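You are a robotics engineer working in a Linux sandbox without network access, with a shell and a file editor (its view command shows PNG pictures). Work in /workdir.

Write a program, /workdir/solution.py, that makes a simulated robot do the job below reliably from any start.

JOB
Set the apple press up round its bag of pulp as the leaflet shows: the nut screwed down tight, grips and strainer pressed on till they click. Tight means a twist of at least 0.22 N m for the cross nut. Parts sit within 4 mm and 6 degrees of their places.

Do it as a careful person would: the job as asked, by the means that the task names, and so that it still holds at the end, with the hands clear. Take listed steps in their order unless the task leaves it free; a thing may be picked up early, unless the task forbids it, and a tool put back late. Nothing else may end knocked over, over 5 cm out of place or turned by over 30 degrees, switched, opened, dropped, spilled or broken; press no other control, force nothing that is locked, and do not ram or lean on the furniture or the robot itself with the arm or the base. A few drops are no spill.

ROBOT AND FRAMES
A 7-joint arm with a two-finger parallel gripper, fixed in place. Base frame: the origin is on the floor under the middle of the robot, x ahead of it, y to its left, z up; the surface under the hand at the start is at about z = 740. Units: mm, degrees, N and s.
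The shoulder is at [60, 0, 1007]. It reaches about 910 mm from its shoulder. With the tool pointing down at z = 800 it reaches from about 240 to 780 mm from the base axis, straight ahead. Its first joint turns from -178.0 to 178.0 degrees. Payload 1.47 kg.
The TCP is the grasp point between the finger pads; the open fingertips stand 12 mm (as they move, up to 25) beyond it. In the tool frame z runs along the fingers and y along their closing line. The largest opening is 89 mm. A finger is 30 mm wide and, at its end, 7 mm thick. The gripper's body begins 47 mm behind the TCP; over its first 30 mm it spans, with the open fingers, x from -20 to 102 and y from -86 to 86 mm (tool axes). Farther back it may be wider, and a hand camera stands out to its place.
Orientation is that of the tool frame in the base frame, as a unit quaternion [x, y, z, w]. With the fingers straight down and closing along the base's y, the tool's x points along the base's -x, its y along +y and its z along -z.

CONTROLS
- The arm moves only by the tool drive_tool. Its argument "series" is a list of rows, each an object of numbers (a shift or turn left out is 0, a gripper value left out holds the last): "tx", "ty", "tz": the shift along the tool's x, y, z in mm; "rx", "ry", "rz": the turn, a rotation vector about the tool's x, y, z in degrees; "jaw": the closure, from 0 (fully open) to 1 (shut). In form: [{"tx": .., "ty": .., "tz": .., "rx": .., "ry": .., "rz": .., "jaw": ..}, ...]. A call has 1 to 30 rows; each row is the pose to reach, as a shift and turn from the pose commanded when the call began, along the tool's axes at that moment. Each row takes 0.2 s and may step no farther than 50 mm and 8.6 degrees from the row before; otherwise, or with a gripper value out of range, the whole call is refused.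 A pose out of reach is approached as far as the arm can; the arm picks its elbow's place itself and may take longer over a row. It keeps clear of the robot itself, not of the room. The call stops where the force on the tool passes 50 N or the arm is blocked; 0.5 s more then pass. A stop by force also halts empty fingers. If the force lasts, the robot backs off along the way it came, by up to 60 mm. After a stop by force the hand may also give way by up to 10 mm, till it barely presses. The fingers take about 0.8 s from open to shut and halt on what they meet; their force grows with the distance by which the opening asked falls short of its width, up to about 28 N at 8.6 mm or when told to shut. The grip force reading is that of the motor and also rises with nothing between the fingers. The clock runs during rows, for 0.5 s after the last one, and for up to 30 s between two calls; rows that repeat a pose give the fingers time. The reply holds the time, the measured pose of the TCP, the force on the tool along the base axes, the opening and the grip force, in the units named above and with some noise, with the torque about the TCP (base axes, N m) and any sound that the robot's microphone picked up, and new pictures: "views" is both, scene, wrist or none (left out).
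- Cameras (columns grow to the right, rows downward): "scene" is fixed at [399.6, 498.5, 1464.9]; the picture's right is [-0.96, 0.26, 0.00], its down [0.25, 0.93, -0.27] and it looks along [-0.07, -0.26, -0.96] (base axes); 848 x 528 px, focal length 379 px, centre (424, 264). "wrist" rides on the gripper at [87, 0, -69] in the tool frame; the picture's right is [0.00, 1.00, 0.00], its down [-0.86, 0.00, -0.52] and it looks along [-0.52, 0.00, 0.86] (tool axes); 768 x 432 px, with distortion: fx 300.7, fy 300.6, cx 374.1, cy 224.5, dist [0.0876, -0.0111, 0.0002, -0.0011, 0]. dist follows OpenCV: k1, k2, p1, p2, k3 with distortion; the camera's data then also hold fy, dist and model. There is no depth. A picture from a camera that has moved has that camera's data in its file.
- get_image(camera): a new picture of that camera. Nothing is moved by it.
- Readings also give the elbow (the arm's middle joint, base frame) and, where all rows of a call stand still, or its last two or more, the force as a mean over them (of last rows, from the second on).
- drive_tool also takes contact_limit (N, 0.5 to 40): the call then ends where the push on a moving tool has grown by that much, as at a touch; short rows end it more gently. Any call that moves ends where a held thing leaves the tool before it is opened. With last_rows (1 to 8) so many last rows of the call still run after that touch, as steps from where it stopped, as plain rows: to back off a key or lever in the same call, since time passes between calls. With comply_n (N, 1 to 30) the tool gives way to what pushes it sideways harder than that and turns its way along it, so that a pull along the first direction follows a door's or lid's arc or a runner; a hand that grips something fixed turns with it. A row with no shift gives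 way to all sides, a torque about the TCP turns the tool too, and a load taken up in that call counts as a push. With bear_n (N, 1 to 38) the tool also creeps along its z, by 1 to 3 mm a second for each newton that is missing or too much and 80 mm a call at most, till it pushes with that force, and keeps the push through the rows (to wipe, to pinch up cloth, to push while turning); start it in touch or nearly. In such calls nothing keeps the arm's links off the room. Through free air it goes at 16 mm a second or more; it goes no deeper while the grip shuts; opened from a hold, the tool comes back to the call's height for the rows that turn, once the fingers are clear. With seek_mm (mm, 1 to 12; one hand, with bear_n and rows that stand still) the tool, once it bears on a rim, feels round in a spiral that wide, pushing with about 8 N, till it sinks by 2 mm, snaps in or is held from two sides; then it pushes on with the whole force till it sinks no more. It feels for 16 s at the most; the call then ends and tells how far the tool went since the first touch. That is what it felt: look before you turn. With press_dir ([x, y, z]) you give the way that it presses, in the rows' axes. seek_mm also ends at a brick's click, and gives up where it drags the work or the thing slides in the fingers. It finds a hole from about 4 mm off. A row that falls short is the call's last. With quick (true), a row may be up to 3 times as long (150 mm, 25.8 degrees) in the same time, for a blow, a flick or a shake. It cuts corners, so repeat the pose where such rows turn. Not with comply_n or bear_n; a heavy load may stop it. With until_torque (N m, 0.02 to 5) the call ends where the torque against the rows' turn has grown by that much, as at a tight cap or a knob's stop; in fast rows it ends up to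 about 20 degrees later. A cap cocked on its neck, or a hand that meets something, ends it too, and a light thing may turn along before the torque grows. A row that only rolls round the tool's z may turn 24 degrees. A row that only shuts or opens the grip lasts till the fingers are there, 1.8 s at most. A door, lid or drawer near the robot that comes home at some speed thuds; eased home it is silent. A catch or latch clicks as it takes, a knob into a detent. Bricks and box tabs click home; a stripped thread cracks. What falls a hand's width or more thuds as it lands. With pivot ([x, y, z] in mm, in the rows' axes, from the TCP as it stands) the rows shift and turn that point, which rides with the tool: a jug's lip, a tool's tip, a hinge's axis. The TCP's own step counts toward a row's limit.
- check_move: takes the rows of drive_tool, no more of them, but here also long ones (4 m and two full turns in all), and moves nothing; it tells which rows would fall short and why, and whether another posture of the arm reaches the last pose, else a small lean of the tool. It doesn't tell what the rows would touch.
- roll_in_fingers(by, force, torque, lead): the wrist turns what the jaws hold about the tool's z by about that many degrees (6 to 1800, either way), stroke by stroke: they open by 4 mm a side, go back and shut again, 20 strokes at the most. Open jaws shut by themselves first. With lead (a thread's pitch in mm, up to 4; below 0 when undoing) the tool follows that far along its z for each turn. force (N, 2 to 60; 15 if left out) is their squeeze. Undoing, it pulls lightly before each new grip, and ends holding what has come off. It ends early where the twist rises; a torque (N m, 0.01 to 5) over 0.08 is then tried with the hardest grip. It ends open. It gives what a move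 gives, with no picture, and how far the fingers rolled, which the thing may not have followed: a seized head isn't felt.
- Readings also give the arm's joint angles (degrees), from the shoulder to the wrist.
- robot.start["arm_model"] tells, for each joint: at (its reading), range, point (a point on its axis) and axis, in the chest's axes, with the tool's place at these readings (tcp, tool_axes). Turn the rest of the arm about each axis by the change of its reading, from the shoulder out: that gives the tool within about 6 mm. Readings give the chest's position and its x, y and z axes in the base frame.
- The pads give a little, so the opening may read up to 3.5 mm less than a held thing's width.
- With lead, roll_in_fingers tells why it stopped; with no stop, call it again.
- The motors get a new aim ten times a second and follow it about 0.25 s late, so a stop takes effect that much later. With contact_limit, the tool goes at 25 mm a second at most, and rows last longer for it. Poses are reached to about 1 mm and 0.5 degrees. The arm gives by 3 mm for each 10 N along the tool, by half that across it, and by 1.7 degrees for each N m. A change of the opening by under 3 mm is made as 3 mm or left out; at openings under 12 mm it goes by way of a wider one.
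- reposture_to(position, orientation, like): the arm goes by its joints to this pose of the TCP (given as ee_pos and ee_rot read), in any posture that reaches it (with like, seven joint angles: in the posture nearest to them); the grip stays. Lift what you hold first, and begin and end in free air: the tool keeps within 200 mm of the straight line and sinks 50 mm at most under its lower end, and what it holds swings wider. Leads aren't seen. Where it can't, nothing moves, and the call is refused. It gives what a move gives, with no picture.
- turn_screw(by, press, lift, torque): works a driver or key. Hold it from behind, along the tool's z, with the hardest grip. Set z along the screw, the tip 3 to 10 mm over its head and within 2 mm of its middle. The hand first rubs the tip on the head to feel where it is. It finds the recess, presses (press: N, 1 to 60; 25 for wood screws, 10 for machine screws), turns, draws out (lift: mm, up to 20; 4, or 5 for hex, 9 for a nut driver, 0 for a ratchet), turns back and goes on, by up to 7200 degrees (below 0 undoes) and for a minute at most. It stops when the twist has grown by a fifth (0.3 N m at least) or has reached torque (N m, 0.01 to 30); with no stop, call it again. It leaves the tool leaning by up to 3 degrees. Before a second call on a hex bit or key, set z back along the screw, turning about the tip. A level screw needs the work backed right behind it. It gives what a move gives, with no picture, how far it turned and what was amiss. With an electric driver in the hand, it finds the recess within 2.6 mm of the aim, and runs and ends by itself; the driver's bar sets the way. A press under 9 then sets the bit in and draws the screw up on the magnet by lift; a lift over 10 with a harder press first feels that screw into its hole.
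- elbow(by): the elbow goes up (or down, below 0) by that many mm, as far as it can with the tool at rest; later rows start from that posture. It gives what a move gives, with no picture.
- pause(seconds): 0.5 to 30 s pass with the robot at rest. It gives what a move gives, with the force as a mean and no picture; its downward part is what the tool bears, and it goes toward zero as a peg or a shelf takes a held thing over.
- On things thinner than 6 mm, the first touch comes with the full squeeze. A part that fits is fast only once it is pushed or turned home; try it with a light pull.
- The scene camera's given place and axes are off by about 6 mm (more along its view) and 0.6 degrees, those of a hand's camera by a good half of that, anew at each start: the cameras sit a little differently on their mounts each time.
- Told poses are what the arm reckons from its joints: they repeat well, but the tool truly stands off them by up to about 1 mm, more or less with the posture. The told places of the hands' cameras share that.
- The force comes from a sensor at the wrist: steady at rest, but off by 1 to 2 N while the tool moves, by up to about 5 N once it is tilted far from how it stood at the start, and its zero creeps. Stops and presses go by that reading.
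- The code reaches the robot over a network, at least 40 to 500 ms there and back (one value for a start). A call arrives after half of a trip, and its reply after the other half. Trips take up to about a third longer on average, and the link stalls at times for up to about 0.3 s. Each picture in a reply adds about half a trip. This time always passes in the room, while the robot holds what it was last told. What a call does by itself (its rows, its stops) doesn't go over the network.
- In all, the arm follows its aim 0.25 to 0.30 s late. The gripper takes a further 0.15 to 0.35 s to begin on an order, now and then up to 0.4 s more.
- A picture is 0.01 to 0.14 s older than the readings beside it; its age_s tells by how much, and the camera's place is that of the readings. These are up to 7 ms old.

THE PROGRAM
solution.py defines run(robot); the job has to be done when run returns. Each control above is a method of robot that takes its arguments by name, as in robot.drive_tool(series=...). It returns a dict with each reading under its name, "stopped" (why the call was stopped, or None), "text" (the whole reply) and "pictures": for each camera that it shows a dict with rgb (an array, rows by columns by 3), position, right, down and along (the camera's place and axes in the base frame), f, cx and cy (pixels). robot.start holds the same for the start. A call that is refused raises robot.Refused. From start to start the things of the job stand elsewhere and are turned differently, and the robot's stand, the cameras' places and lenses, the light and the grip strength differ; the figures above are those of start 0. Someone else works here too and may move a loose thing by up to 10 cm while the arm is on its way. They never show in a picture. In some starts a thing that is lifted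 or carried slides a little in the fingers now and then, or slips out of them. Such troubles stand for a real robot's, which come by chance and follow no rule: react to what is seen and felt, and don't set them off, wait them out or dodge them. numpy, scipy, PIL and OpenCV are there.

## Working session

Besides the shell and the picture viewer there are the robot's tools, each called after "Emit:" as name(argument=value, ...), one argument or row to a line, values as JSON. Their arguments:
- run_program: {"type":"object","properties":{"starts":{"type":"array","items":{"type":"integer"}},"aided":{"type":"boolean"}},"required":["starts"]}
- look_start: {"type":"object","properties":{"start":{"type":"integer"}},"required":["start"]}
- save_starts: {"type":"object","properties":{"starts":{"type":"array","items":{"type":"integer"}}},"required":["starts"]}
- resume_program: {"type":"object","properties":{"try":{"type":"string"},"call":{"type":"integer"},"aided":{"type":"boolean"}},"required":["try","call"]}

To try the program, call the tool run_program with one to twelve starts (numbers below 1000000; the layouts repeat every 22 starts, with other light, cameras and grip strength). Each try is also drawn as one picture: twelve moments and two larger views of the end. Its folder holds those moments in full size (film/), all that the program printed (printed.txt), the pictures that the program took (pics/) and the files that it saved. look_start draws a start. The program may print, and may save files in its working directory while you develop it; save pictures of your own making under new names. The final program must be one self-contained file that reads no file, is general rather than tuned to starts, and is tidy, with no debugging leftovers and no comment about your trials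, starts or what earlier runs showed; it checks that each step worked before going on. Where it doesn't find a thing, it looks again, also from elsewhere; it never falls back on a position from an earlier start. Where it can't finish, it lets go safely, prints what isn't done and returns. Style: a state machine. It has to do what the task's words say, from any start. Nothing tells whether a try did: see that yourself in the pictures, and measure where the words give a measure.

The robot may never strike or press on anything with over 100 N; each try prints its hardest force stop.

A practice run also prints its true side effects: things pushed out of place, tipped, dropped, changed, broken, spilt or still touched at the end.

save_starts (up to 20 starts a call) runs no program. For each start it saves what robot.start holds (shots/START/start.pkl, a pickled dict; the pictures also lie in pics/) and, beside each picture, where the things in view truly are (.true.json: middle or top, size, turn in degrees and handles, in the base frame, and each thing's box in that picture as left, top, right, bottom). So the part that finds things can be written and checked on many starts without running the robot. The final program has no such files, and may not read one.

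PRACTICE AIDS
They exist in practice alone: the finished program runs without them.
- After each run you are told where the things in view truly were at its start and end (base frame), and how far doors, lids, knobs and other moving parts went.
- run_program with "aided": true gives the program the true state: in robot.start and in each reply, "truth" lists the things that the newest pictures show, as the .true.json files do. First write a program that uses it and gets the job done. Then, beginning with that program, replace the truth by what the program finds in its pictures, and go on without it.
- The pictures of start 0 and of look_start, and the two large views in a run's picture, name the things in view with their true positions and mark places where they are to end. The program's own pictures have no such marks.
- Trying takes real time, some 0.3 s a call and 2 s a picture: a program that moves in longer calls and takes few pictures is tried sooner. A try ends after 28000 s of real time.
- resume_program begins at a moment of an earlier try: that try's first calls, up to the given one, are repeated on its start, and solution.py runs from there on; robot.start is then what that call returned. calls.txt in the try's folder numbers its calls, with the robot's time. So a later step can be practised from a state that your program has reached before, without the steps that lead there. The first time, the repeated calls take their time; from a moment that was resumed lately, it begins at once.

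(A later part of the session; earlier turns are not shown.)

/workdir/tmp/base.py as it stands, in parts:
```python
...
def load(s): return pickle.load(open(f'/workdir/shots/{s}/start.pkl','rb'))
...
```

```bash
cd /workdir && cat src/b_parts.py src/c_pictures.py
```

```text
# ---------------------------------------------------------------- the press and its parts
# A part's origin lies in its underside as assembled.  The press's origin is on the bench
# under the spindle, with the spout toward -x.

BENCH, WOOD, RED, GREEN, YELLOW, BLUE, DARK, WHITE, CLOTH, STEEL = range(10)
UP = np.array([0.0, 0.0, 1.0])
TRAY_Z, BAG_Z, SPINDLE_Z = 68.0, 146.0, 280.0
CRIB, PIN_Y, PEG_X, OUTLET_X, DISH_X = 37.7, 100.0, 58.0, -138.7, -164.0


def ring(radius, z, centre=(0.0, 0.0), normal=UP):
    return level(arc(radius, centre=centre), z), normal


def press_shape():
    solids = [(lathe((116.7, 62), (116.7, TRAY_Z)), WHITE),
              (lathe((68, TRAY_Z), (68, BAG_Z - 1)), CLOTH),
              (lathe((5.8, BAG_Z - 2), (5.8, SPINDLE_Z)), STEEL),
              (box((-162, -110), (-25, 25), (62, TRAY_Z)), WHITE),
              (box((-162, -159), (-25, 25), (62, 80)), WHITE),
              (box((-112.7, -108.7), (-33.7, 33.7), (0, 5)), DARK)]
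    solids += [(sector(114, 117, a, a + 10.6, 62, 80), WHITE) for a in np.arange(32) * 10.5 - 168]
    marks = [ring(6.8, TRAY_Z, (OUTLET_X, 0))]
    for side, colour in ((1, GREEN), (-1, RED)):
        solids += [(box((-162, -113), (22 * side, 25 * side), (62, 80)), WHITE),
                   (box((-200, -110), (29.7 * side, 33.7 * side), (0, 5)), DARK),
                   (lathe((8.5, TRAY_Z), (8.5, 88), centre=(0, PIN_Y * side)), WHITE)]
        marks.append(ring(5.2, 88, (0, PIN_Y * side)))
        solids += [(sector(89.4, 100.2, a, a + 10, TRAY_Z - 1, TRAY_Z + 0.4) * [side, side, 1], colour)
                   for a in range(-60, 60, 10)]
    return Shape(solids, marks, step=5)


def feet_shape():
    return Shape([(apply(turn(z=a), corners), DARK) for a in (45, 135, 225, 315)
                  for corners in (box((112, 152), (-13, 13), (0, 10)), box((90, 128), (-8, 8), (5, 62)))], step=8)


def basket_shape(colour, lug_top):
    solids = [(sector(76.7, 84, 16.3 * k - 6.6, 16.3 * k + 6.6, 0, 105), WOOD) for k in range(-5, 6)]
    solids.append((box((71, 80), (-6.3, 6.3), (0, 105)), WOOD))
    solids += [(sector(84, 86, a, a + 11, low, low + 21), colour)
               for a in range(-88, 88, 11) for low in (15.5, 65.5)]
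    marks = []
    for side in (1, -1):
        web = np.array([[4, 85.5], [22, 82.5], [6.8, 104.2], [4, 100]]) * [1, side]
        solids += [(lathe((8, lug_top - 10), (8, lug_top), centre=(0, PIN_Y * side)), colour),
                   (prism(web, lug_top - 10, lug_top), colour)]
        marks.append(ring(5.0, lug_top, (0, PIN_Y * side)))
    return Shape(solids, marks, step=4)


def half_plate_shape():
    batten = (CRIB - 11, CRIB + 11)
    solids = [(box((7.4, 69.2), (-9, 9), (0, 13.6)), WOOD),
              (box(batten, (-55, 55), (13, 32)), WOOD),
              (box(batten, (-25.4, 25.4), (13, 36)), WOOD)]
    for side in (1, -1):
        quarter = np.r_[arc(74.4, 6.1, 89.2), [[1, 7.8]]] * [1, side]
        solids += [(prism(quarter, 0, 13.6), WOOD),
                   (np.r_[box(batten, (49.5 * side, 55 * side), (13, 34)),
                          box(batten, (51 * side, 55 * side), (13, 36))], WOOD)]
    return Shape(solids)


def block_shape():
    solids = [(box((-60, 60), (-11, 11), (4, 20)), WOOD), (box((-25.3, 25.3), (-11, 11), (0, 24)), WOOD)]
    solids += [(np.r_[box((49.4 * side, 60 * side), (-11, 11), (2, 22)),
                      box((50.8 * side, 60 * side), (-11, 11), (0, 24))], WOOD) for side in (1, -1)]
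    return Shape(solids)


def nut_shape():
    solids = [(lathe((15, 0), (15, 24)), DARK), (box((-69.3, 69.3), (-7, 7), (8.5, 20)), DARK)]
    solids += [(lathe((4.8, 19), (4.8, 40), centre=(x, 0)), STEEL) for x in (-PEG_X, PEG_X)]
    return Shape(solids, [ring(6.2, 24), ring(6.2, 0, normal=-UP)], step=2.5)


def dish_shape():
    def outline(x, y, radius):
        signs = ((1, 1), (-1, 1), (-1, -1), (1, -1))
        return np.vstack([arc(radius, 90 * k, 90 * k + 90, (sx * (x - radius), sy * (y - radius)))[::2]
                          for k, (sx, sy) in enumerate(signs)])
    outer, inner = outline(50, 28, 10), outline(47, 25, 7)
    walls = [np.r_[np.roll(outer, k, 0)[:2], np.roll(inner, k, 0)[:2]] for k in range(len(outer))]
    return Shape([(prism(outer, 0, 3), BLUE)] + [(prism(wall, 0, 44), BLUE) for wall in walls])


PRESS, FEET = press_shape(), feet_shape()
RACK = Shape([(box((-80, 80), (-18, 18), (0, 43)), WOOD)])
RACK_HOLES, RACK_PIN_Z, RACK_STRAINER_Z = (-55.0, 0.0, 55.0), 4.0, 31.0
SHAPES = {
    "green half": basket_shape(GREEN, 76.0),
    "red half": basket_shape(RED, 86.8),
    "pin": Shape([(lathe((3.1, 0), (3.1, 80)), STEEL), (lathe((7.9, 79), (7.9, 97)), YELLOW),
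                  (lathe((9.4, 96), (9.4, 100.5), (8, 102)), YELLOW)], step=2),
    "half plate": half_plate_shape(),
    "block": block_shape(),
    "thrust plate": Shape([(lathe((52, 0), (52, 7.8)), RED), (lathe((16.8, 7), (16.8, 26)), RED)],
                          [ring(7, 26), ring(7, 0, normal=-UP)]),
    "nut": nut_shape(),
    "grip": Shape([(lathe((12, 0), (12, 36), (10.5, 41), (6, 44)), YELLOW)], [ring(5.2, 0, normal=-UP)], step=2),
    "dish": dish_shape(),
    "strainer": Shape([(lathe((6.6, 0), (6.6, 13)), STEEL), (lathe((13.8, 12), (13.8, 36.5), (8, 41)), STEEL)], step=2),
    "rack": RACK,
}


# ---------------------------------------------------------------- the hand

MAX_OPENING = 89.0


def fingertip(opening):
    """How far the fingertips stand beyond the TCP."""
    return float(np.interp(opening, [0, 18, 27, 40, 54, 71, 89], [23.9, 24.8, 24.8, 23.9, 21.9, 18.1, 12]))


HAND = Shape([(np.r_[box((-22, 22), (-50, 50), (-47, -48)), box((-30, 30), (-53, 53), (-70, -71)),
                     box((-38, 38), (-50, 50), (-135, -160))], WHITE),
              (box((-39, 39), (-54, 39), (-160, -205)), WHITE),
              (box((-59, -30), (-26, 26), (-84, -124)), DARK),
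              (apply(shift(93, 0, -79) @ turn(y=-31), box((-15, 15), (-15, 15), (-14, 11))), DARK),
              (np.r_[box((36, 44), (-7, 7), (-120, -132)), box((80, 92), (-7, 7), (-82, -92))], DARK)], step=8)
FINGER_SHAPES = {}


def finger_shape(opening):
    opening = int(round(opening))
    if opening not in FINGER_SHAPES:
        gap, tip, solids = opening / 2, fingertip(opening), []
        for side in (1, -1):
            def span(near, far):
                return side * (gap + near), side * (gap + far)
            solids += [(box((-15, 15), span(0, 7), (tip, tip - 38)), DARK),
                       (np.r_[box((-9, 9), span(6, 11), (tip - 6, tip - 30)),
                              box((-12, 12), span(6, 19), (tip - 36, tip - 50))], DARK),
                       (np.r_[box((-15, 15), span(2, 24), (tip - 42, tip - 50)),
                              box((-15, 15), span(-8, 47 - 0.05 * opening), (tip - 68, tip - 84))], DARK)]
        FINGER_SHAPES[opening] = Shape(solids, step=4)
    return FINGER_SHAPES[opening]


# ---------------------------------------------------------------- pictures

# Each colour is a stretch of (log red/green, log blue/green), taken from the bench's own, and a spread.
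HUES = [(BENCH, (0.0, 0.0), (0.02, 0.02), 0.04), (WOOD, (0.33, -0.16), (0.47, -0.34), 0.065),
        (RED, (0.75, 0.12), (1.9, 0.0), 0.12), (GREEN, (-0.32, -0.26), (-0.75, -0.48), 0.08),
        (YELLOW, (0.22, -0.58), (0.5, -1.6), 0.11), (BLUE, (0.02, 0.42), (-0.55, 0.75), 0.08),
        (WHITE, (0.12, 0.21), (0.19, 0.07), 0.045), (CLOTH, (0.23, -0.03), (0.255, -0.09), 0.025)]


class Camera:
    """What is learnt of a camera: how it truly sits against its told pose, and how the bench looks in it."""

    def __init__(self):
        self.mount = np.eye(4)
        self.bench = np.array([-0.15, -0.17, 4.95])

    def colours(self, rgb):
        """Each pixel's colour class."""
        logs = np.log(cv2.GaussianBlur(rgb, (0, 0), 0.7) + 8)
        tone = np.dstack([logs[..., 0] - logs[..., 1], logs[..., 2] - logs[..., 1], logs[..., 1]])
        red, blue = tone[..., 0], tone[..., 1]
        greenish = (np.abs(red + blue + 0.34) < 0.13) & (np.abs(red - blue) < 0.25) & (tone[..., 2] > 4.0)
        if greenish.mean() > 0.06:
            self.bench = np.median(tone[greenish], axis=0)
        tone -= self.bench.astype(np.float32)
        misfits = []
        for _, one, other, spread in HUES:
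            span, off = np.float32(np.subtract(other, one)), tone[..., :2] - np.float32(one)
            misfits.append(length(off - np.clip(off @ span / (span @ span), 0, 1)[..., None] * span) / spread)
        colours = np.array([hue[0] for hue in HUES], np.uint8)[np.argmin(misfits, axis=0)]
        colours[(colours == WHITE) & (tone[..., 2] < -0.2)] = DARK
        colours[(rgb[..., 0] > 245) & (tone[..., 1] < -0.1) & (colours != YELLOW)] = WOOD
        return colours


class Picture:
    def __init__(self, data, camera, tool=None, opening=MAX_OPENING):
        self.rgb = np.asarray(data["rgb"], np.float32)
        self.camera, self.tool = camera, tool
        self.colours = camera.colours(self.rgb)
        self.fingers = [] if tool is None else [(finger_shape(opening), tool)]
        self.told = np.eye(4)
        self.told[:3] = np.c_[data["right"], data["down"], data["along"], data["position"]]
        self.focal = np.array([data["f"], data.get("fy", data["f"])])
        self.centre = np.array([data["cx"], data["cy"]])
        self.lens = np.array(data.get("dist", np.zeros(5)), float)
        self.size = np.array(self.rgb.shape[1::-1])
        self.masks = {}

    @property
    def pose(self):
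        return self.told @ self.camera.mount

    def mask(self, colours):
        """1 where the picture has one of the colours; steel may look white or dark."""
        key = frozenset(colours) | ({WHITE, DARK} if STEEL in colours else set())
        if key not in self.masks:
            self.masks[key] = cv2.GaussianBlur(np.isin(self.colours, list(key)).astype(np.float32), (0, 0), 0.7)
        return self.masks[key]

    def project(self, points):
        """Where points of the base frame show; far outside the picture for those that can't."""
        local = apply(inverse(self.pose), points)
        depth = np.maximum(local[..., 2], 1.0)
        x, y = local[..., 0] / depth, local[..., 1] / depth
        k1, k2, p1, p2, k3 = self.lens
        r2 = np.minimum(x * x + y * y, 4.0)
        grow, near = 1 + r2 * (k1 + r2 * (k2 + r2 * k3)), r2 < 4.0
        bent = np.stack([x * grow + near * (2 * p1 * x * y + p2 * (r2 + 2 * x * x)),
                         y * grow + near * (p1 * (r2 + 2 * y * y) + 2 * p2 * x * y)], -1)
        return np.where(local[..., 2:] > 1.0, bent * self.focal + self.centre, -1e4)

    def holds(self, pixels, margin=2):
        return ((pixels >= margin) & (pixels <= self.size - 1 - margin)).all(-1)

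    def on_level(self, pixels, z):
        """The points at height z that show at these pixels."""
        matrix = np.array([[self.focal[0], 0, self.centre[0]], [0, self.focal[1], self.centre[1]], [0, 0, 1]])
        flat = cv2.undistortPoints(np.asarray(pixels, float).reshape(-1, 1, 2), matrix, self.lens)
        rays, eye = level(flat.reshape(-1, 2), 1) @ self.pose[:3, :3].T, self.pose[:3, 3]
        return eye + rays * ((z - eye[2]) / np.minimum(rays[:, 2], -1e-3))[:, None]

    def uncovered(self, things):
        """1 where none of the things, each (shape, pose), nor the fingers cover the picture."""
        free = np.ones(self.rgb.shape[:2], np.uint8)
        for shape, pose in [*things, *self.fingers]:
            for corners, _ in shape.solids:
                pixels = self.project(apply(pose, corners))
                pixels = pixels[self.holds(pixels, -900)]
                if len(pixels) > 2:
                    cv2.fillConvexPoly(free, cv2.convexHull(pixels.round().astype(np.int32)), 0)
        return cv2.erode(free, np.ones((5, 5), np.uint8)).astype(np.float32)


def sample(image, pixels):
    """The image's values at a two-dimensional array of pixel places."""
    return cv2.remap(image, np.ascontiguousarray(pixels, np.float32), None, cv2.INTER_LINEAR)


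class Edges:
    """The edges of a shape that a picture can show past other things, each (shape, pose)."""

    def __init__(self, picture, shape, pose, others=()):
        self.picture, eye = picture, picture.pose[:3, 3]
        local_eye = apply(inverse(pose), eye)
        facing = np.einsum("nkj,nj->nk", shape.normals, unit(local_eye - shape.points))
        outline = (facing.min(1) <= 0) & (facing.max(1) > 0)
        index = np.flatnonzero(outline | shape.sharp & (facing.min(1) > 0.2))
        index = index[picture.holds(picture.project(apply(pose, shape.points[index])), 4)]
        outward = np.cross(shape.tangents[index], shape.points[index] - local_eye)
        outward = unit(outward * np.sign((outward * shape.normals[index].sum(1)).sum(1) + 1e-9)[:, None])
        lifted = shape.points[index] + 0.3 * unit(shape.normals[index].sum(1)) + 0.5 * outward * outline[index, None]
        share, behind = np.full(len(index), np.inf), np.full(len(index), BENCH)
        for screen, place in [(shape, pose), *picture.fingers, *others]:
            back = inverse(place)
            origin, targets = apply(back, eye), apply(back @ pose, lifted)
            near = length(np.cross(unit(targets - origin), screen.middle - origin)) < screen.radius
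            near = np.flatnonzero(near & (share >= 1))
            if len(near):
                met, colour = screen.first_hit(origin, targets[near])
                nearer = met < share[near]
                share[near[nearer]], behind[near[nearer]] = met[nearer], colour[nearer]
        seen = share >= 1
        index = index[seen]
        self.points, self.colours = shape.points[index], shape.colours[index]
        self.pixels = picture.project(apply(pose, self.points))
        along = unit(picture.project(apply(pose, self.points + 0.5 * shape.tangents[index])) - self.pixels)
        self.normals = along[:, ::-1] * [1, -1]
        moved = picture.project(apply(pose, self.points + 0.5 * outward[seen])) - self.pixels
        self.normals[(self.normals * moved).sum(1) < 0] *= -1
        self.outline = outline[index]
        self.standing_out = self.outline & ~np.isin(behind[seen], shape.palette)
        self.palette = shape.palette

    def profiles(self, image, offsets):
        """The image along each normal, smoothed a little along the edge."""
        line = self.pixels[:, None] + self.normals[:, None] * offsets[None, :, None]
        side = (self.normals[:, ::-1] * [1, -1])[:, None]
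        return sum(sample(image, line + k * side) for k in (-1, 0, 1)) / 3

    def by_colour(self, reach):
        """How far along each normal the shape's colours end, and where that is found."""
        offsets = np.arange(-reach - 2.0, reach + 2.01)
        values = self.profiles(self.picture.mask(self.palette), offsets)
        off, found = best_peaks(values[:, :-2] - values[:, 2:], offsets[1:-1], reach, 0.3)
        return off, found & self.standing_out

    def by_contrast(self, reach):
        """How far along each normal the picture has an edge, and where one is found."""
        offsets = np.arange(-reach - 1.0, reach + 1.01, 0.5)
        values = self.profiles(self.picture.rgb, offsets)
        return best_peaks(length(values[:, 3:] - values[:, :-3]), (offsets[3:] + offsets[:-3]) / 2, reach, 12.0)

    def outline_marks(self):
        """Per outline point: 1 if the shape's colour is inside it and not outside, else less."""
        if not self.standing_out.any():
            return np.zeros(0)
        inside, outside = self.profiles(self.picture.mask(self.palette), np.array([-2.0, 2.5]))[self.standing_out].T
        return inside * (1 - outside)


def best_peaks(strength, offsets, reach, floor):
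    """Per row, the offset of the peak that is strongest for its distance, and whether there is one."""
    middle = strength[:, 1:-1]
    peak = (middle >= strength[:, :-2]) & (middle > strength[:, 2:]) & (middle > floor)
    merit = peak * np.sqrt(np.abs(middle)) * np.exp(-(offsets[1:-1] / reach) ** 2)
    k, rows = merit.argmax(1) + 1, np.arange(len(strength))
    before, at, after = strength[rows, k - 1], strength[rows, k], strength[rows, k + 1]
    fine = 0.5 * (after - before) / np.maximum(2 * at - before - after, 1e-6)
    return offsets[k] + np.clip(fine, -0.5, 0.5) * (offsets[1] - offsets[0]), peak.any(1)


COARSE = ((Edges.by_colour, 12), (Edges.by_colour, 7), (Edges.by_colour, 4))
FINE = ((Edges.by_contrast, 3), (Edges.by_contrast, 2), (Edges.by_contrast, 1.5))


def fit(things, pictures, spread, frame, rounds, others=(), camera=None):
    """The rigid motion that lays the things' edges on those in the pictures.  It is sought in the
    given frame, with the spreads as its likely size.  With a camera, its mount is fitted too."""
    spread = np.r_[spread, (3, 3, 3, 0.4, 0.4, 0.4) if camera else ()]
    free, x = np.flatnonzero(spread), np.zeros(len(spread))
    mount = camera.mount if camera else None

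    def motion(values):
        if camera:
            camera.mount = mount @ nudge(values[6:])
        return frame @ nudge(values) @ inverse(frame)

    def misses(values):
        moved = motion(values)
        return np.concatenate([((picture.project(apply(moved, points)) - targets) * normals).sum(1)
                               for picture, points, targets, normals in pairs])

    for search, reach in rounds:
        pairs, moved = [], motion(x)
        placed = [(shape, moved @ pose) for shape, pose in things]
        for picture, (k, (shape, pose)) in itertools.product(pictures, enumerate(things)):
            edges = Edges(picture, *placed[k], [*placed[:k], *placed[k + 1:], *others])
            if len(edges.points):
                off, found = search(edges, reach)
                targets = edges.pixels + edges.normals * off[:, None]
                pairs.append((picture, apply(pose, edges.points[found]), targets[found], edges.normals[found]))
        if sum(len(pair[1]) for pair in pairs) < 10:
            break
        miss = misses(x)
        slopes = np.array([(misses(x + 0.01 * np.eye(len(x))[k]) - miss) / 0.01 for k in free]).T
        step, prior = np.zeros(len(free)), 1 / spread[free] ** 2
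        for scale in (0.6, 0.4, 0.3, 0.25, 0.25):
            weight = 0.3 / (1 + ((miss + slopes @ step) / (scale * reach)) ** 2)
            step = -np.linalg.solve(slopes.T @ (slopes * weight[:, None]) + np.diag(prior),
                                    slopes.T @ (weight * miss) + prior * x[free])
        x[free] += step
    return motion(x)


def centre_of(shape, pose):
    return apply(pose, shape.middle)


def refine(shape, pose, pictures, spread, rounds, others=()):
    """The pose fitted to the pictures; the spreads are along and about the base's axes."""
    return fit([(shape, pose)], pictures, spread, shift(*centre_of(shape, pose)), rounds, others) @ pose


def likeness(shape, pose, pictures, others=()):
    """The share of the shape's outline that the pictures' colours bear out, and how much of it they show."""
    marks = np.concatenate([Edges(picture, shape, pose, others).outline_marks() for picture in pictures])
    return marks.sum() / (len(marks) + 4), len(marks)


def support(shape, pose, pictures, others=()):
    """The share of the shape's visible edges that lie on an edge in the pictures."""
    total = count = 0
    for picture in pictures:
        edges = Edges(picture, shape, pose, others)
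        if len(edges.points):
            off, found = edges.by_contrast(2)
            total, count = total + (found * np.exp(-(off / 1.2) ** 2)).sum(), count + len(off)
    return total / (count + 4)
```

```bash
cd /workdir && cat src/e_arm.py tmp/base.py dev/e5.py; ls tmp dev runs
```

```text
# ---------------------------------------------------------------- the arm

def tool_down(heading, pitch=0.0):
    """The fingers down, the hand camera looking toward the heading; a pitch lifts the camera over them."""
    return turn(z=heading) @ turn(y=pitch + 180)


CAMERA_AT, CAMERA_VIEW = np.array([87.0, 0.0, -69.0]), np.array([-0.5175, 0.0, 0.8557])


def viewpoint(target, heading, pitch, distance):
    """The tool pose from which the hand camera looks at the target."""
    return shift(*target) @ tool_down(heading, pitch) @ shift(*-(CAMERA_AT + distance * CAMERA_VIEW))


class Kinematics:
    """The arm's joints, kept to the posture with the elbow up in the plane of the reach."""
    MOVING = [0, 1, 3, 4, 5, 6]

    def __init__(self, start):
        model, chest = start["arm_model"], shift(*start["chest position"])
        chest[:3, :3] = np.transpose(start["chest axes"])
        self.at, self.range = np.array(model["at"]), np.array(model["range"])
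        self.points = apply(chest, model["point"])
        self.axes = unit(np.array(model["axis"]) @ chest[:3, :3].T)
        tool = shift(*model["tcp"])
        tool[:3, :3] = Rotation.from_matrix(np.transpose(model["tool_axes"])).as_matrix()
        self.tool, self.shoulder = chest @ tool, self.points[1]
        self.crosses = [np.cross(np.eye(3), axis) for axis in self.axes]

    def forward(self, joints):
        """For rows of joint angles: the tool's poses and the joints' points and axes."""
        angles = np.radians(np.atleast_2d(joints) - self.at)
        R, p = np.tile(np.eye(3), (len(angles), 1, 1)), np.zeros((len(angles), 3))
        points, axes = [], []
        for angle, point, axis, K in zip(angles.T, self.points, self.axes, self.crosses):
            points.append(R @ point + p)
            axes.append(R @ axis)
            R = R @ (np.eye(3) + np.sin(angle)[:, None, None] * K + (1 - np.cos(angle))[:, None, None] * (K @ K))
            p = points[-1] - R @ point
        poses = np.tile(np.eye(4), (len(angles), 1, 1))
        poses[:, :3, :3], poses[:, :3, 3] = R, p
        return poses @ self.tool, np.stack(points, 1), np.stack(axes, 1)

    def solve(self, poses):
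        """Joint angles for tool poses, and which of the poses the arm reaches with ease."""
        poses = np.reshape(poses, (-1, 4, 4))
        wrists = poses[:, :3, 3] - 247 * poses[:, :3, 2] - self.shoulder
        joints = np.tile([0.0, 15.0, 0.0, 85.0, 0.0, 75.0, 0.0], (len(poses), 1))
        joints[:, 0] = bearing(wrists.T)
        joints[:, 6] = joints[:, 0] + 270 - bearing(poses[:, :3, 1].T)
        for _ in range(22):
            reached, points, axes = self.forward(joints)
            twist = Rotation.from_matrix(poses[:, :3, :3] @ reached[:, :3, :3].transpose(0, 2, 1)).as_rotvec()
            error = np.c_[poses[:, :3, 3] - reached[:, :3, 3], 300 * twist]
            slopes = np.concatenate([np.cross(axes, reached[:, None, :3, 3] - points), 300 * axes], 2)[:, self.MOVING]
            normal = slopes @ slopes.transpose(0, 2, 1) + 30 * np.eye(6)
            step = np.degrees(np.linalg.solve(normal, slopes @ error[:, :, None])[:, :, 0])
            joints[:, self.MOVING] += step / np.maximum(1, np.abs(step).max(1, keepdims=True) / 20)
            joints[:, 3] = np.maximum(joints[:, 3], 22)
        joints[:, [0, 4, 6]] = wrap(joints[:, [0, 4, 6]])
        inside = ((joints > self.range[:, 0] + 7) & (joints < self.range[:, 1] - 7)).all(1)
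        return joints, inside & (length(error) < 0.5) & (joints[:, 5] > 12)

    def strain(self, joints):
        """A cost that grows toward the joints' ends, a stretched arm and a straight wrist."""
        room = np.minimum(joints - self.range[:, 0], self.range[:, 1] - joints).min(-1)
        return (np.clip(1 - room / 30, 0, 1) + np.clip((40 - joints[..., 3]) / 18, 0, 1)
                + np.clip((40 - joints[..., 5]) / 20, 0, 2) + np.abs(joints[..., 6]) / 400)

    def links(self, joints):
        """Balls that hold the arm from its elbow to its wrist: their centres and radii."""
        _, points, axes = self.forward(joints)
        elbow, wrist, last = points[0, 3], points[0, 5], points[0, 6]
        forearm = [wrist - axes[0, 4] * back for back in (0, 55, 110, 165, 220, 280)]
        return np.array([elbow, *forearm, last - 70 * axes[0, 6], (wrist + last) / 2]), \
            np.array([85, 62, 58, 55, 55, 60, 70, 42, 50])


class Trouble(Exception):
    """A step didn't go as it should."""


class Arm:
    """Drives the tool to poses of the base frame and keeps the latest readings."""
    ROW_KEYS = ("tx", "ty", "tz", "rx", "ry", "rz")

    def __init__(self, robot):
        self.robot, self.kinematics, self.camera = robot, Kinematics(robot.start), Camera()
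        self.note(robot.start)
        self.aim = self.pose

    def note(self, reply):
        self.stopped, self.text = reply.get("stopped"), reply["text"]
        self.pose = shift(*reply["ee_pos"])
        self.pose[:3, :3] = Rotation.from_quat(reply["ee_rot"]).as_matrix()
        self.joints = np.array(reply["joint angles"], float)
        self.force, self.torque = np.array(reply["wrist_force"]), np.array(reply["torque"])
        self.opening = reply["width"]

    def drive(self, poses, opening=None, **options):
        """Goes through the poses, one a row.  True if it got to the last."""
        for first in range(0, len(poses), 30):
            part = poses[first:first + 30]
            rows = [dict(zip(self.ROW_KEYS, map(float, as_vector(inverse(self.aim) @ pose)))) for pose in part]
            if opening is not None:
                rows[0]["jaw"] = float(np.clip(1 - opening / MAX_OPENING, 0, 1))
            self.note(self.robot.drive_tool(series=rows, **options))
            if self.stopped:
                self.aim = self.pose
                return False
            self.aim = part[-1]
        return True

    def line(self, goal, step=30.0, swing=6.0):
        """Rows from the commanded pose straight to the goal."""
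        change = as_vector(inverse(self.aim) @ goal)
        count = int(np.ceil(max(length(change[:3]) / step, length(change[3:]) / swing, 1)))
        return [blend(self.aim, goal, k / count) for k in range(1, count + 1)]

    def move(self, goal, step=30.0, **options):
        return self.drive(self.line(goal, step), **options)

    def settle(self, goal, within=0.4):
        """A move in free air that is repeated till the measured pose is at the goal."""
        self.move(goal, 15)
        for _ in range(3):
            miss = as_vector(inverse(goal) @ self.pose)
            if self.stopped or length(miss[:3]) < within and length(miss[3:]) < 0.25:
                break
            self.aim = blend(self.aim, self.pose, 0.7)
            self.move(goal)

    def set_opening(self, opening):
        self.drive([self.aim], opening)

    def rest(self, seconds=0.5):
        self.note(self.robot.pause(seconds=seconds))

    def reposture(self, goal, joints):
        self.note(self.robot.reposture_to(position=goal[:3, 3].tolist(), like=[float(j) for j in joints],
                                          orientation=Rotation.from_matrix(goal[:3, :3]).as_quat().tolist()))
        self.aim = self.pose

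    def look(self):
        reply = self.robot.get_image(camera="wrist")
        self.note(reply)
        return Picture(reply["pictures"]["wrist"], self.camera, self.pose, self.opening)
import sys,pickle,glob,os,json,time
_src=''.join(open(f).read() for f in sorted(glob.glob('/workdir/src/[a-z]_*.py')))
open('/workdir/tmp/sol.py','w').write(_src)
sys.path.insert(0,'/workdir/tmp')
from sol import *
def load(s): return pickle.load(open(f'/workdir/shots/{s}/start.pkl','rb'))
KN={'half plate':'half plate','press block':'block','thrust plate':'thrust plate','blue juice dish':'dish','green basket half':'green half','red basket half':'red half','basket pin':'pin','cross nut':'nut','outlet strainer':'strainer','yellow grip':'grip'}
def truth_pose(t):
    k=KN[t['name']];c=np.array(t['centre']);y=t['yaw'];S=SHAPES[k]
    if k.endswith(' half') or k=='half plate': R=turn(z=y+90)
    elif k=='dish': R=turn(z=y+90)
    elif k=='nut' and t['tilt']>45: R=turn(z=y)@turn(x=90)
    elif k=='grip' and t['tilt']>45: R=turn(z=y)@turn(y=90)
    else: R=turn(z=y)
    return k,shift(*c)@R@shift(*-S.middle)
def truths(s):
    out=[]
    for c in('scene','wrist'):
        for t in json.load(open(f'/workdir/shots/{s}/pics/000_{c}.true.json'))['things']:
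            if not any(t['centre']==o['centre'] for o in out): out.append(t)
    return [truth_pose(t) for t in out]
def true_press(s):
    T=dict((k,T) for k,T in truths(s))['strainer'];y=round(bearing(T[:3,0])+90)
    return shift(T[0,3],T[1,3],740)@turn(z=y)@shift(90,-435)
def toolof(d):
    T=shift(*d['ee_pos']);T[:3,:3]=Rotation.from_quat(d['ee_rot']).as_matrix();return T

import pickle
def run(robot):
    arm=Arm(robot);K=arm.kinematics;log=[]
    r=robot.get_image(camera='wrist');print(list(r))
    def shot():
        r=robot.get_image(camera='wrist');log.append((r['pictures']['wrist'],arm.pose,arm.opening,r.get('truth')))
    def hop(T):
        q,ok=K.solve(T);q=q[0];assert ok[0],q
        q0=K.solve(arm.aim)[0][0];n=int(np.abs(q-q0).max()/3)+2
        P=list(K.forward(q0+(q-q0)*np.linspace(0,1,n)[1:,None])[0]);P[-1]=T
        arm.drive(P);print(q.round(),(arm.joints-q).round(),as_vector(inverse(T)@arm.pose).round(1),arm.stopped)
    sc=Picture(robot.start['pictures']['scene'],Camera())
    X=sc.on_level(np.argwhere(sc.colours[::4,::4]==BENCH)[:,::-1]*4,BENCH_Z)-K.shoulder
    X=X[length(X[:,:2])<900];mid=np.mean(np.percentile(bearing(X.T),[2,98]));print('mid',mid)
    views=[shift(*K.shoulder[:2])@turn(z=mid+a)@shift(390,0,1170)@tool_down(180,38) for a in(-60,-30,0,30,60)]
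    if abs(bearing(arm.pose[:3,3])-mid-60)<abs(bearing(arm.pose[:3,3])-mid+60): views.reverse()
    arm.reposture(views[0],K.solve(views[0])[0][0]);print(arm.joints);shot()
    for T in views[1:]: hop(T);shot()
    t=[x for x in robot.start['truth'] if x['name']=='outlet strainer'][0]
    P=shift(*t['centre'][:2],740)@turn(z=t['yaw']+90)@shift(90,-435);C=apply(P,[0,0,90]);az=bearing(C-K.shoulder)
    for h,p,d in((180,31,370),(95,0,380),(20,0,380),(265,0,380)):
        hop(viewpoint(C,az+h,p,d));shot()
    pickle.dump(log,open('survey.pkl','wb'))
dev:
e1.py
e2.py
e3.py
e4.py
e5.py
lib0.py

runs:
002_start1
004_start4
005_start4
006_start4
007_start0
008_start19
008_start3
008_start35
008_start5
008_start7
008_start8

tmp:
a.png
b.png
ba.py
base.py
c.png
col.py
dims.pkl
dims.py
g.py
m0.jpg
m1.jpg
m2.jpg
m3.jpg
mont.py
ov.py
rect.py
sol.py
tr.py
u.py
```

View /workdir/start0/pics/000_scene.png

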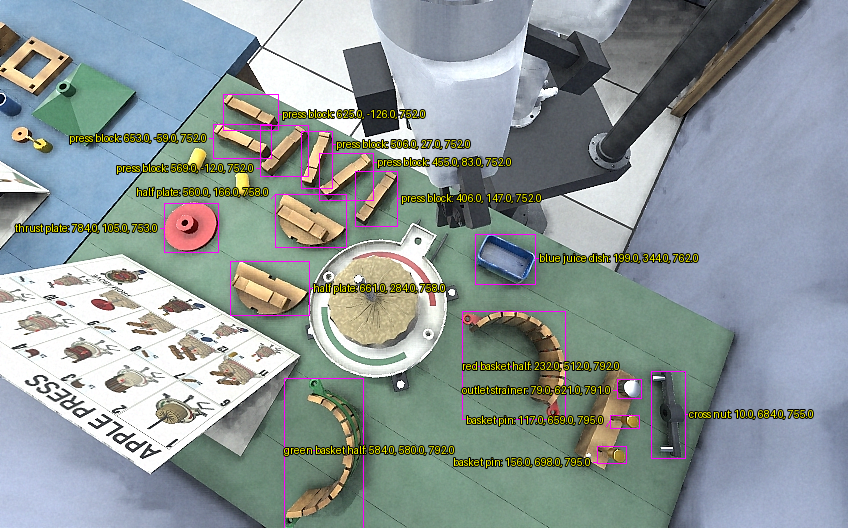

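```bash
cd /workdir && cat > tmp/sv.py <<'E'
from base import *
for s in (3,8):
    L=pickle.load(open(f'/workdir/runs/008_start{s}/survey.pkl','rb'))
    ims=[cv2.resize(np.asarray(p['rgb'],np.uint8),(640,360),interpolation=cv2.INTER_AREA) for p,_,_,_ in L]
    M=np.vstack([np.hstack(ims[i:i+3]) for i in (0,3,6)])
    cv2.imwrite(f'/workdir/tmp/sv{s}.jpg',M[...,::-1],[1,88])
E
cd tmp && python3 sv.py; cat ../runs/008_start3/printed.txt | head -30; ls ../runs/008_start3 ../pics | head -40
```

```text
['stopped', 'text', 'taken', 'truth', 'pictures']
mid 49.655702362389064
[-9.900e+00 -4.420e+01 -4.000e-01  1.363e+02 -2.000e-01  5.010e+01
  1.000e-01]
[ 20. -44.   0. 137.  -0.  50.   0.] [-10.  -0.   7.  -0.   9.   0.  -7.] [ 0.4 -0.8  0.5 -0.4  0.1 -0.2] None
[ 50. -44.   0. 137.  -0.  50.   0.] [-21.  -1.  14.  -1.  19.   2. -14.] [ 0.4  0.3  1.5 -0.3 -0.2  0.1] None
[ 80. -44.   0. 137.  -0.  50.   0.] [-33.  -4.  21.  -1.  29.   6. -22.] [-0.6 -0.1  1.7 -0.5 -0.1 -0. ] None
[110. -44.   0. 137.  -0.  50.   0.] [-17.  -1.  11.  -0.  15.   1. -12.] [-0.7  0.6  1.8 -0.3 -0.1  0.1] None
[ 55. -16.   0. 124.  -0.  41.   0.] [ 3.  0. -2. -0. -1. -0.  1.] [ 0.2  1.2  1.2 -0.3  0.  -0. ] None
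[43. 20.  0. 71. -0. 89. 74.] [ 5.  0. -7. -0.  2. -0. -1.] [ 1.2 -1.   0.6  0.1  0.1 -0.1] None
[ 50.  -6.   0. 104.  -0.  82. 155.] [ 6.  0. -6. -0. -1. -0.  0.] [-0.7 -0.8  0.5  0.3  0.  -0.1] None
[ 66.  20.   0.  71.   0.  89. -74.] [-13.   1.  18.  -0.  -6.   0.   4.] [-0.7  1.   1.9  0.3  0.   0.2] None
../pics:

../runs/008_start3:
calls.txt
film
film.png
pics
printed.txt
solution.py
survey.pkl
```

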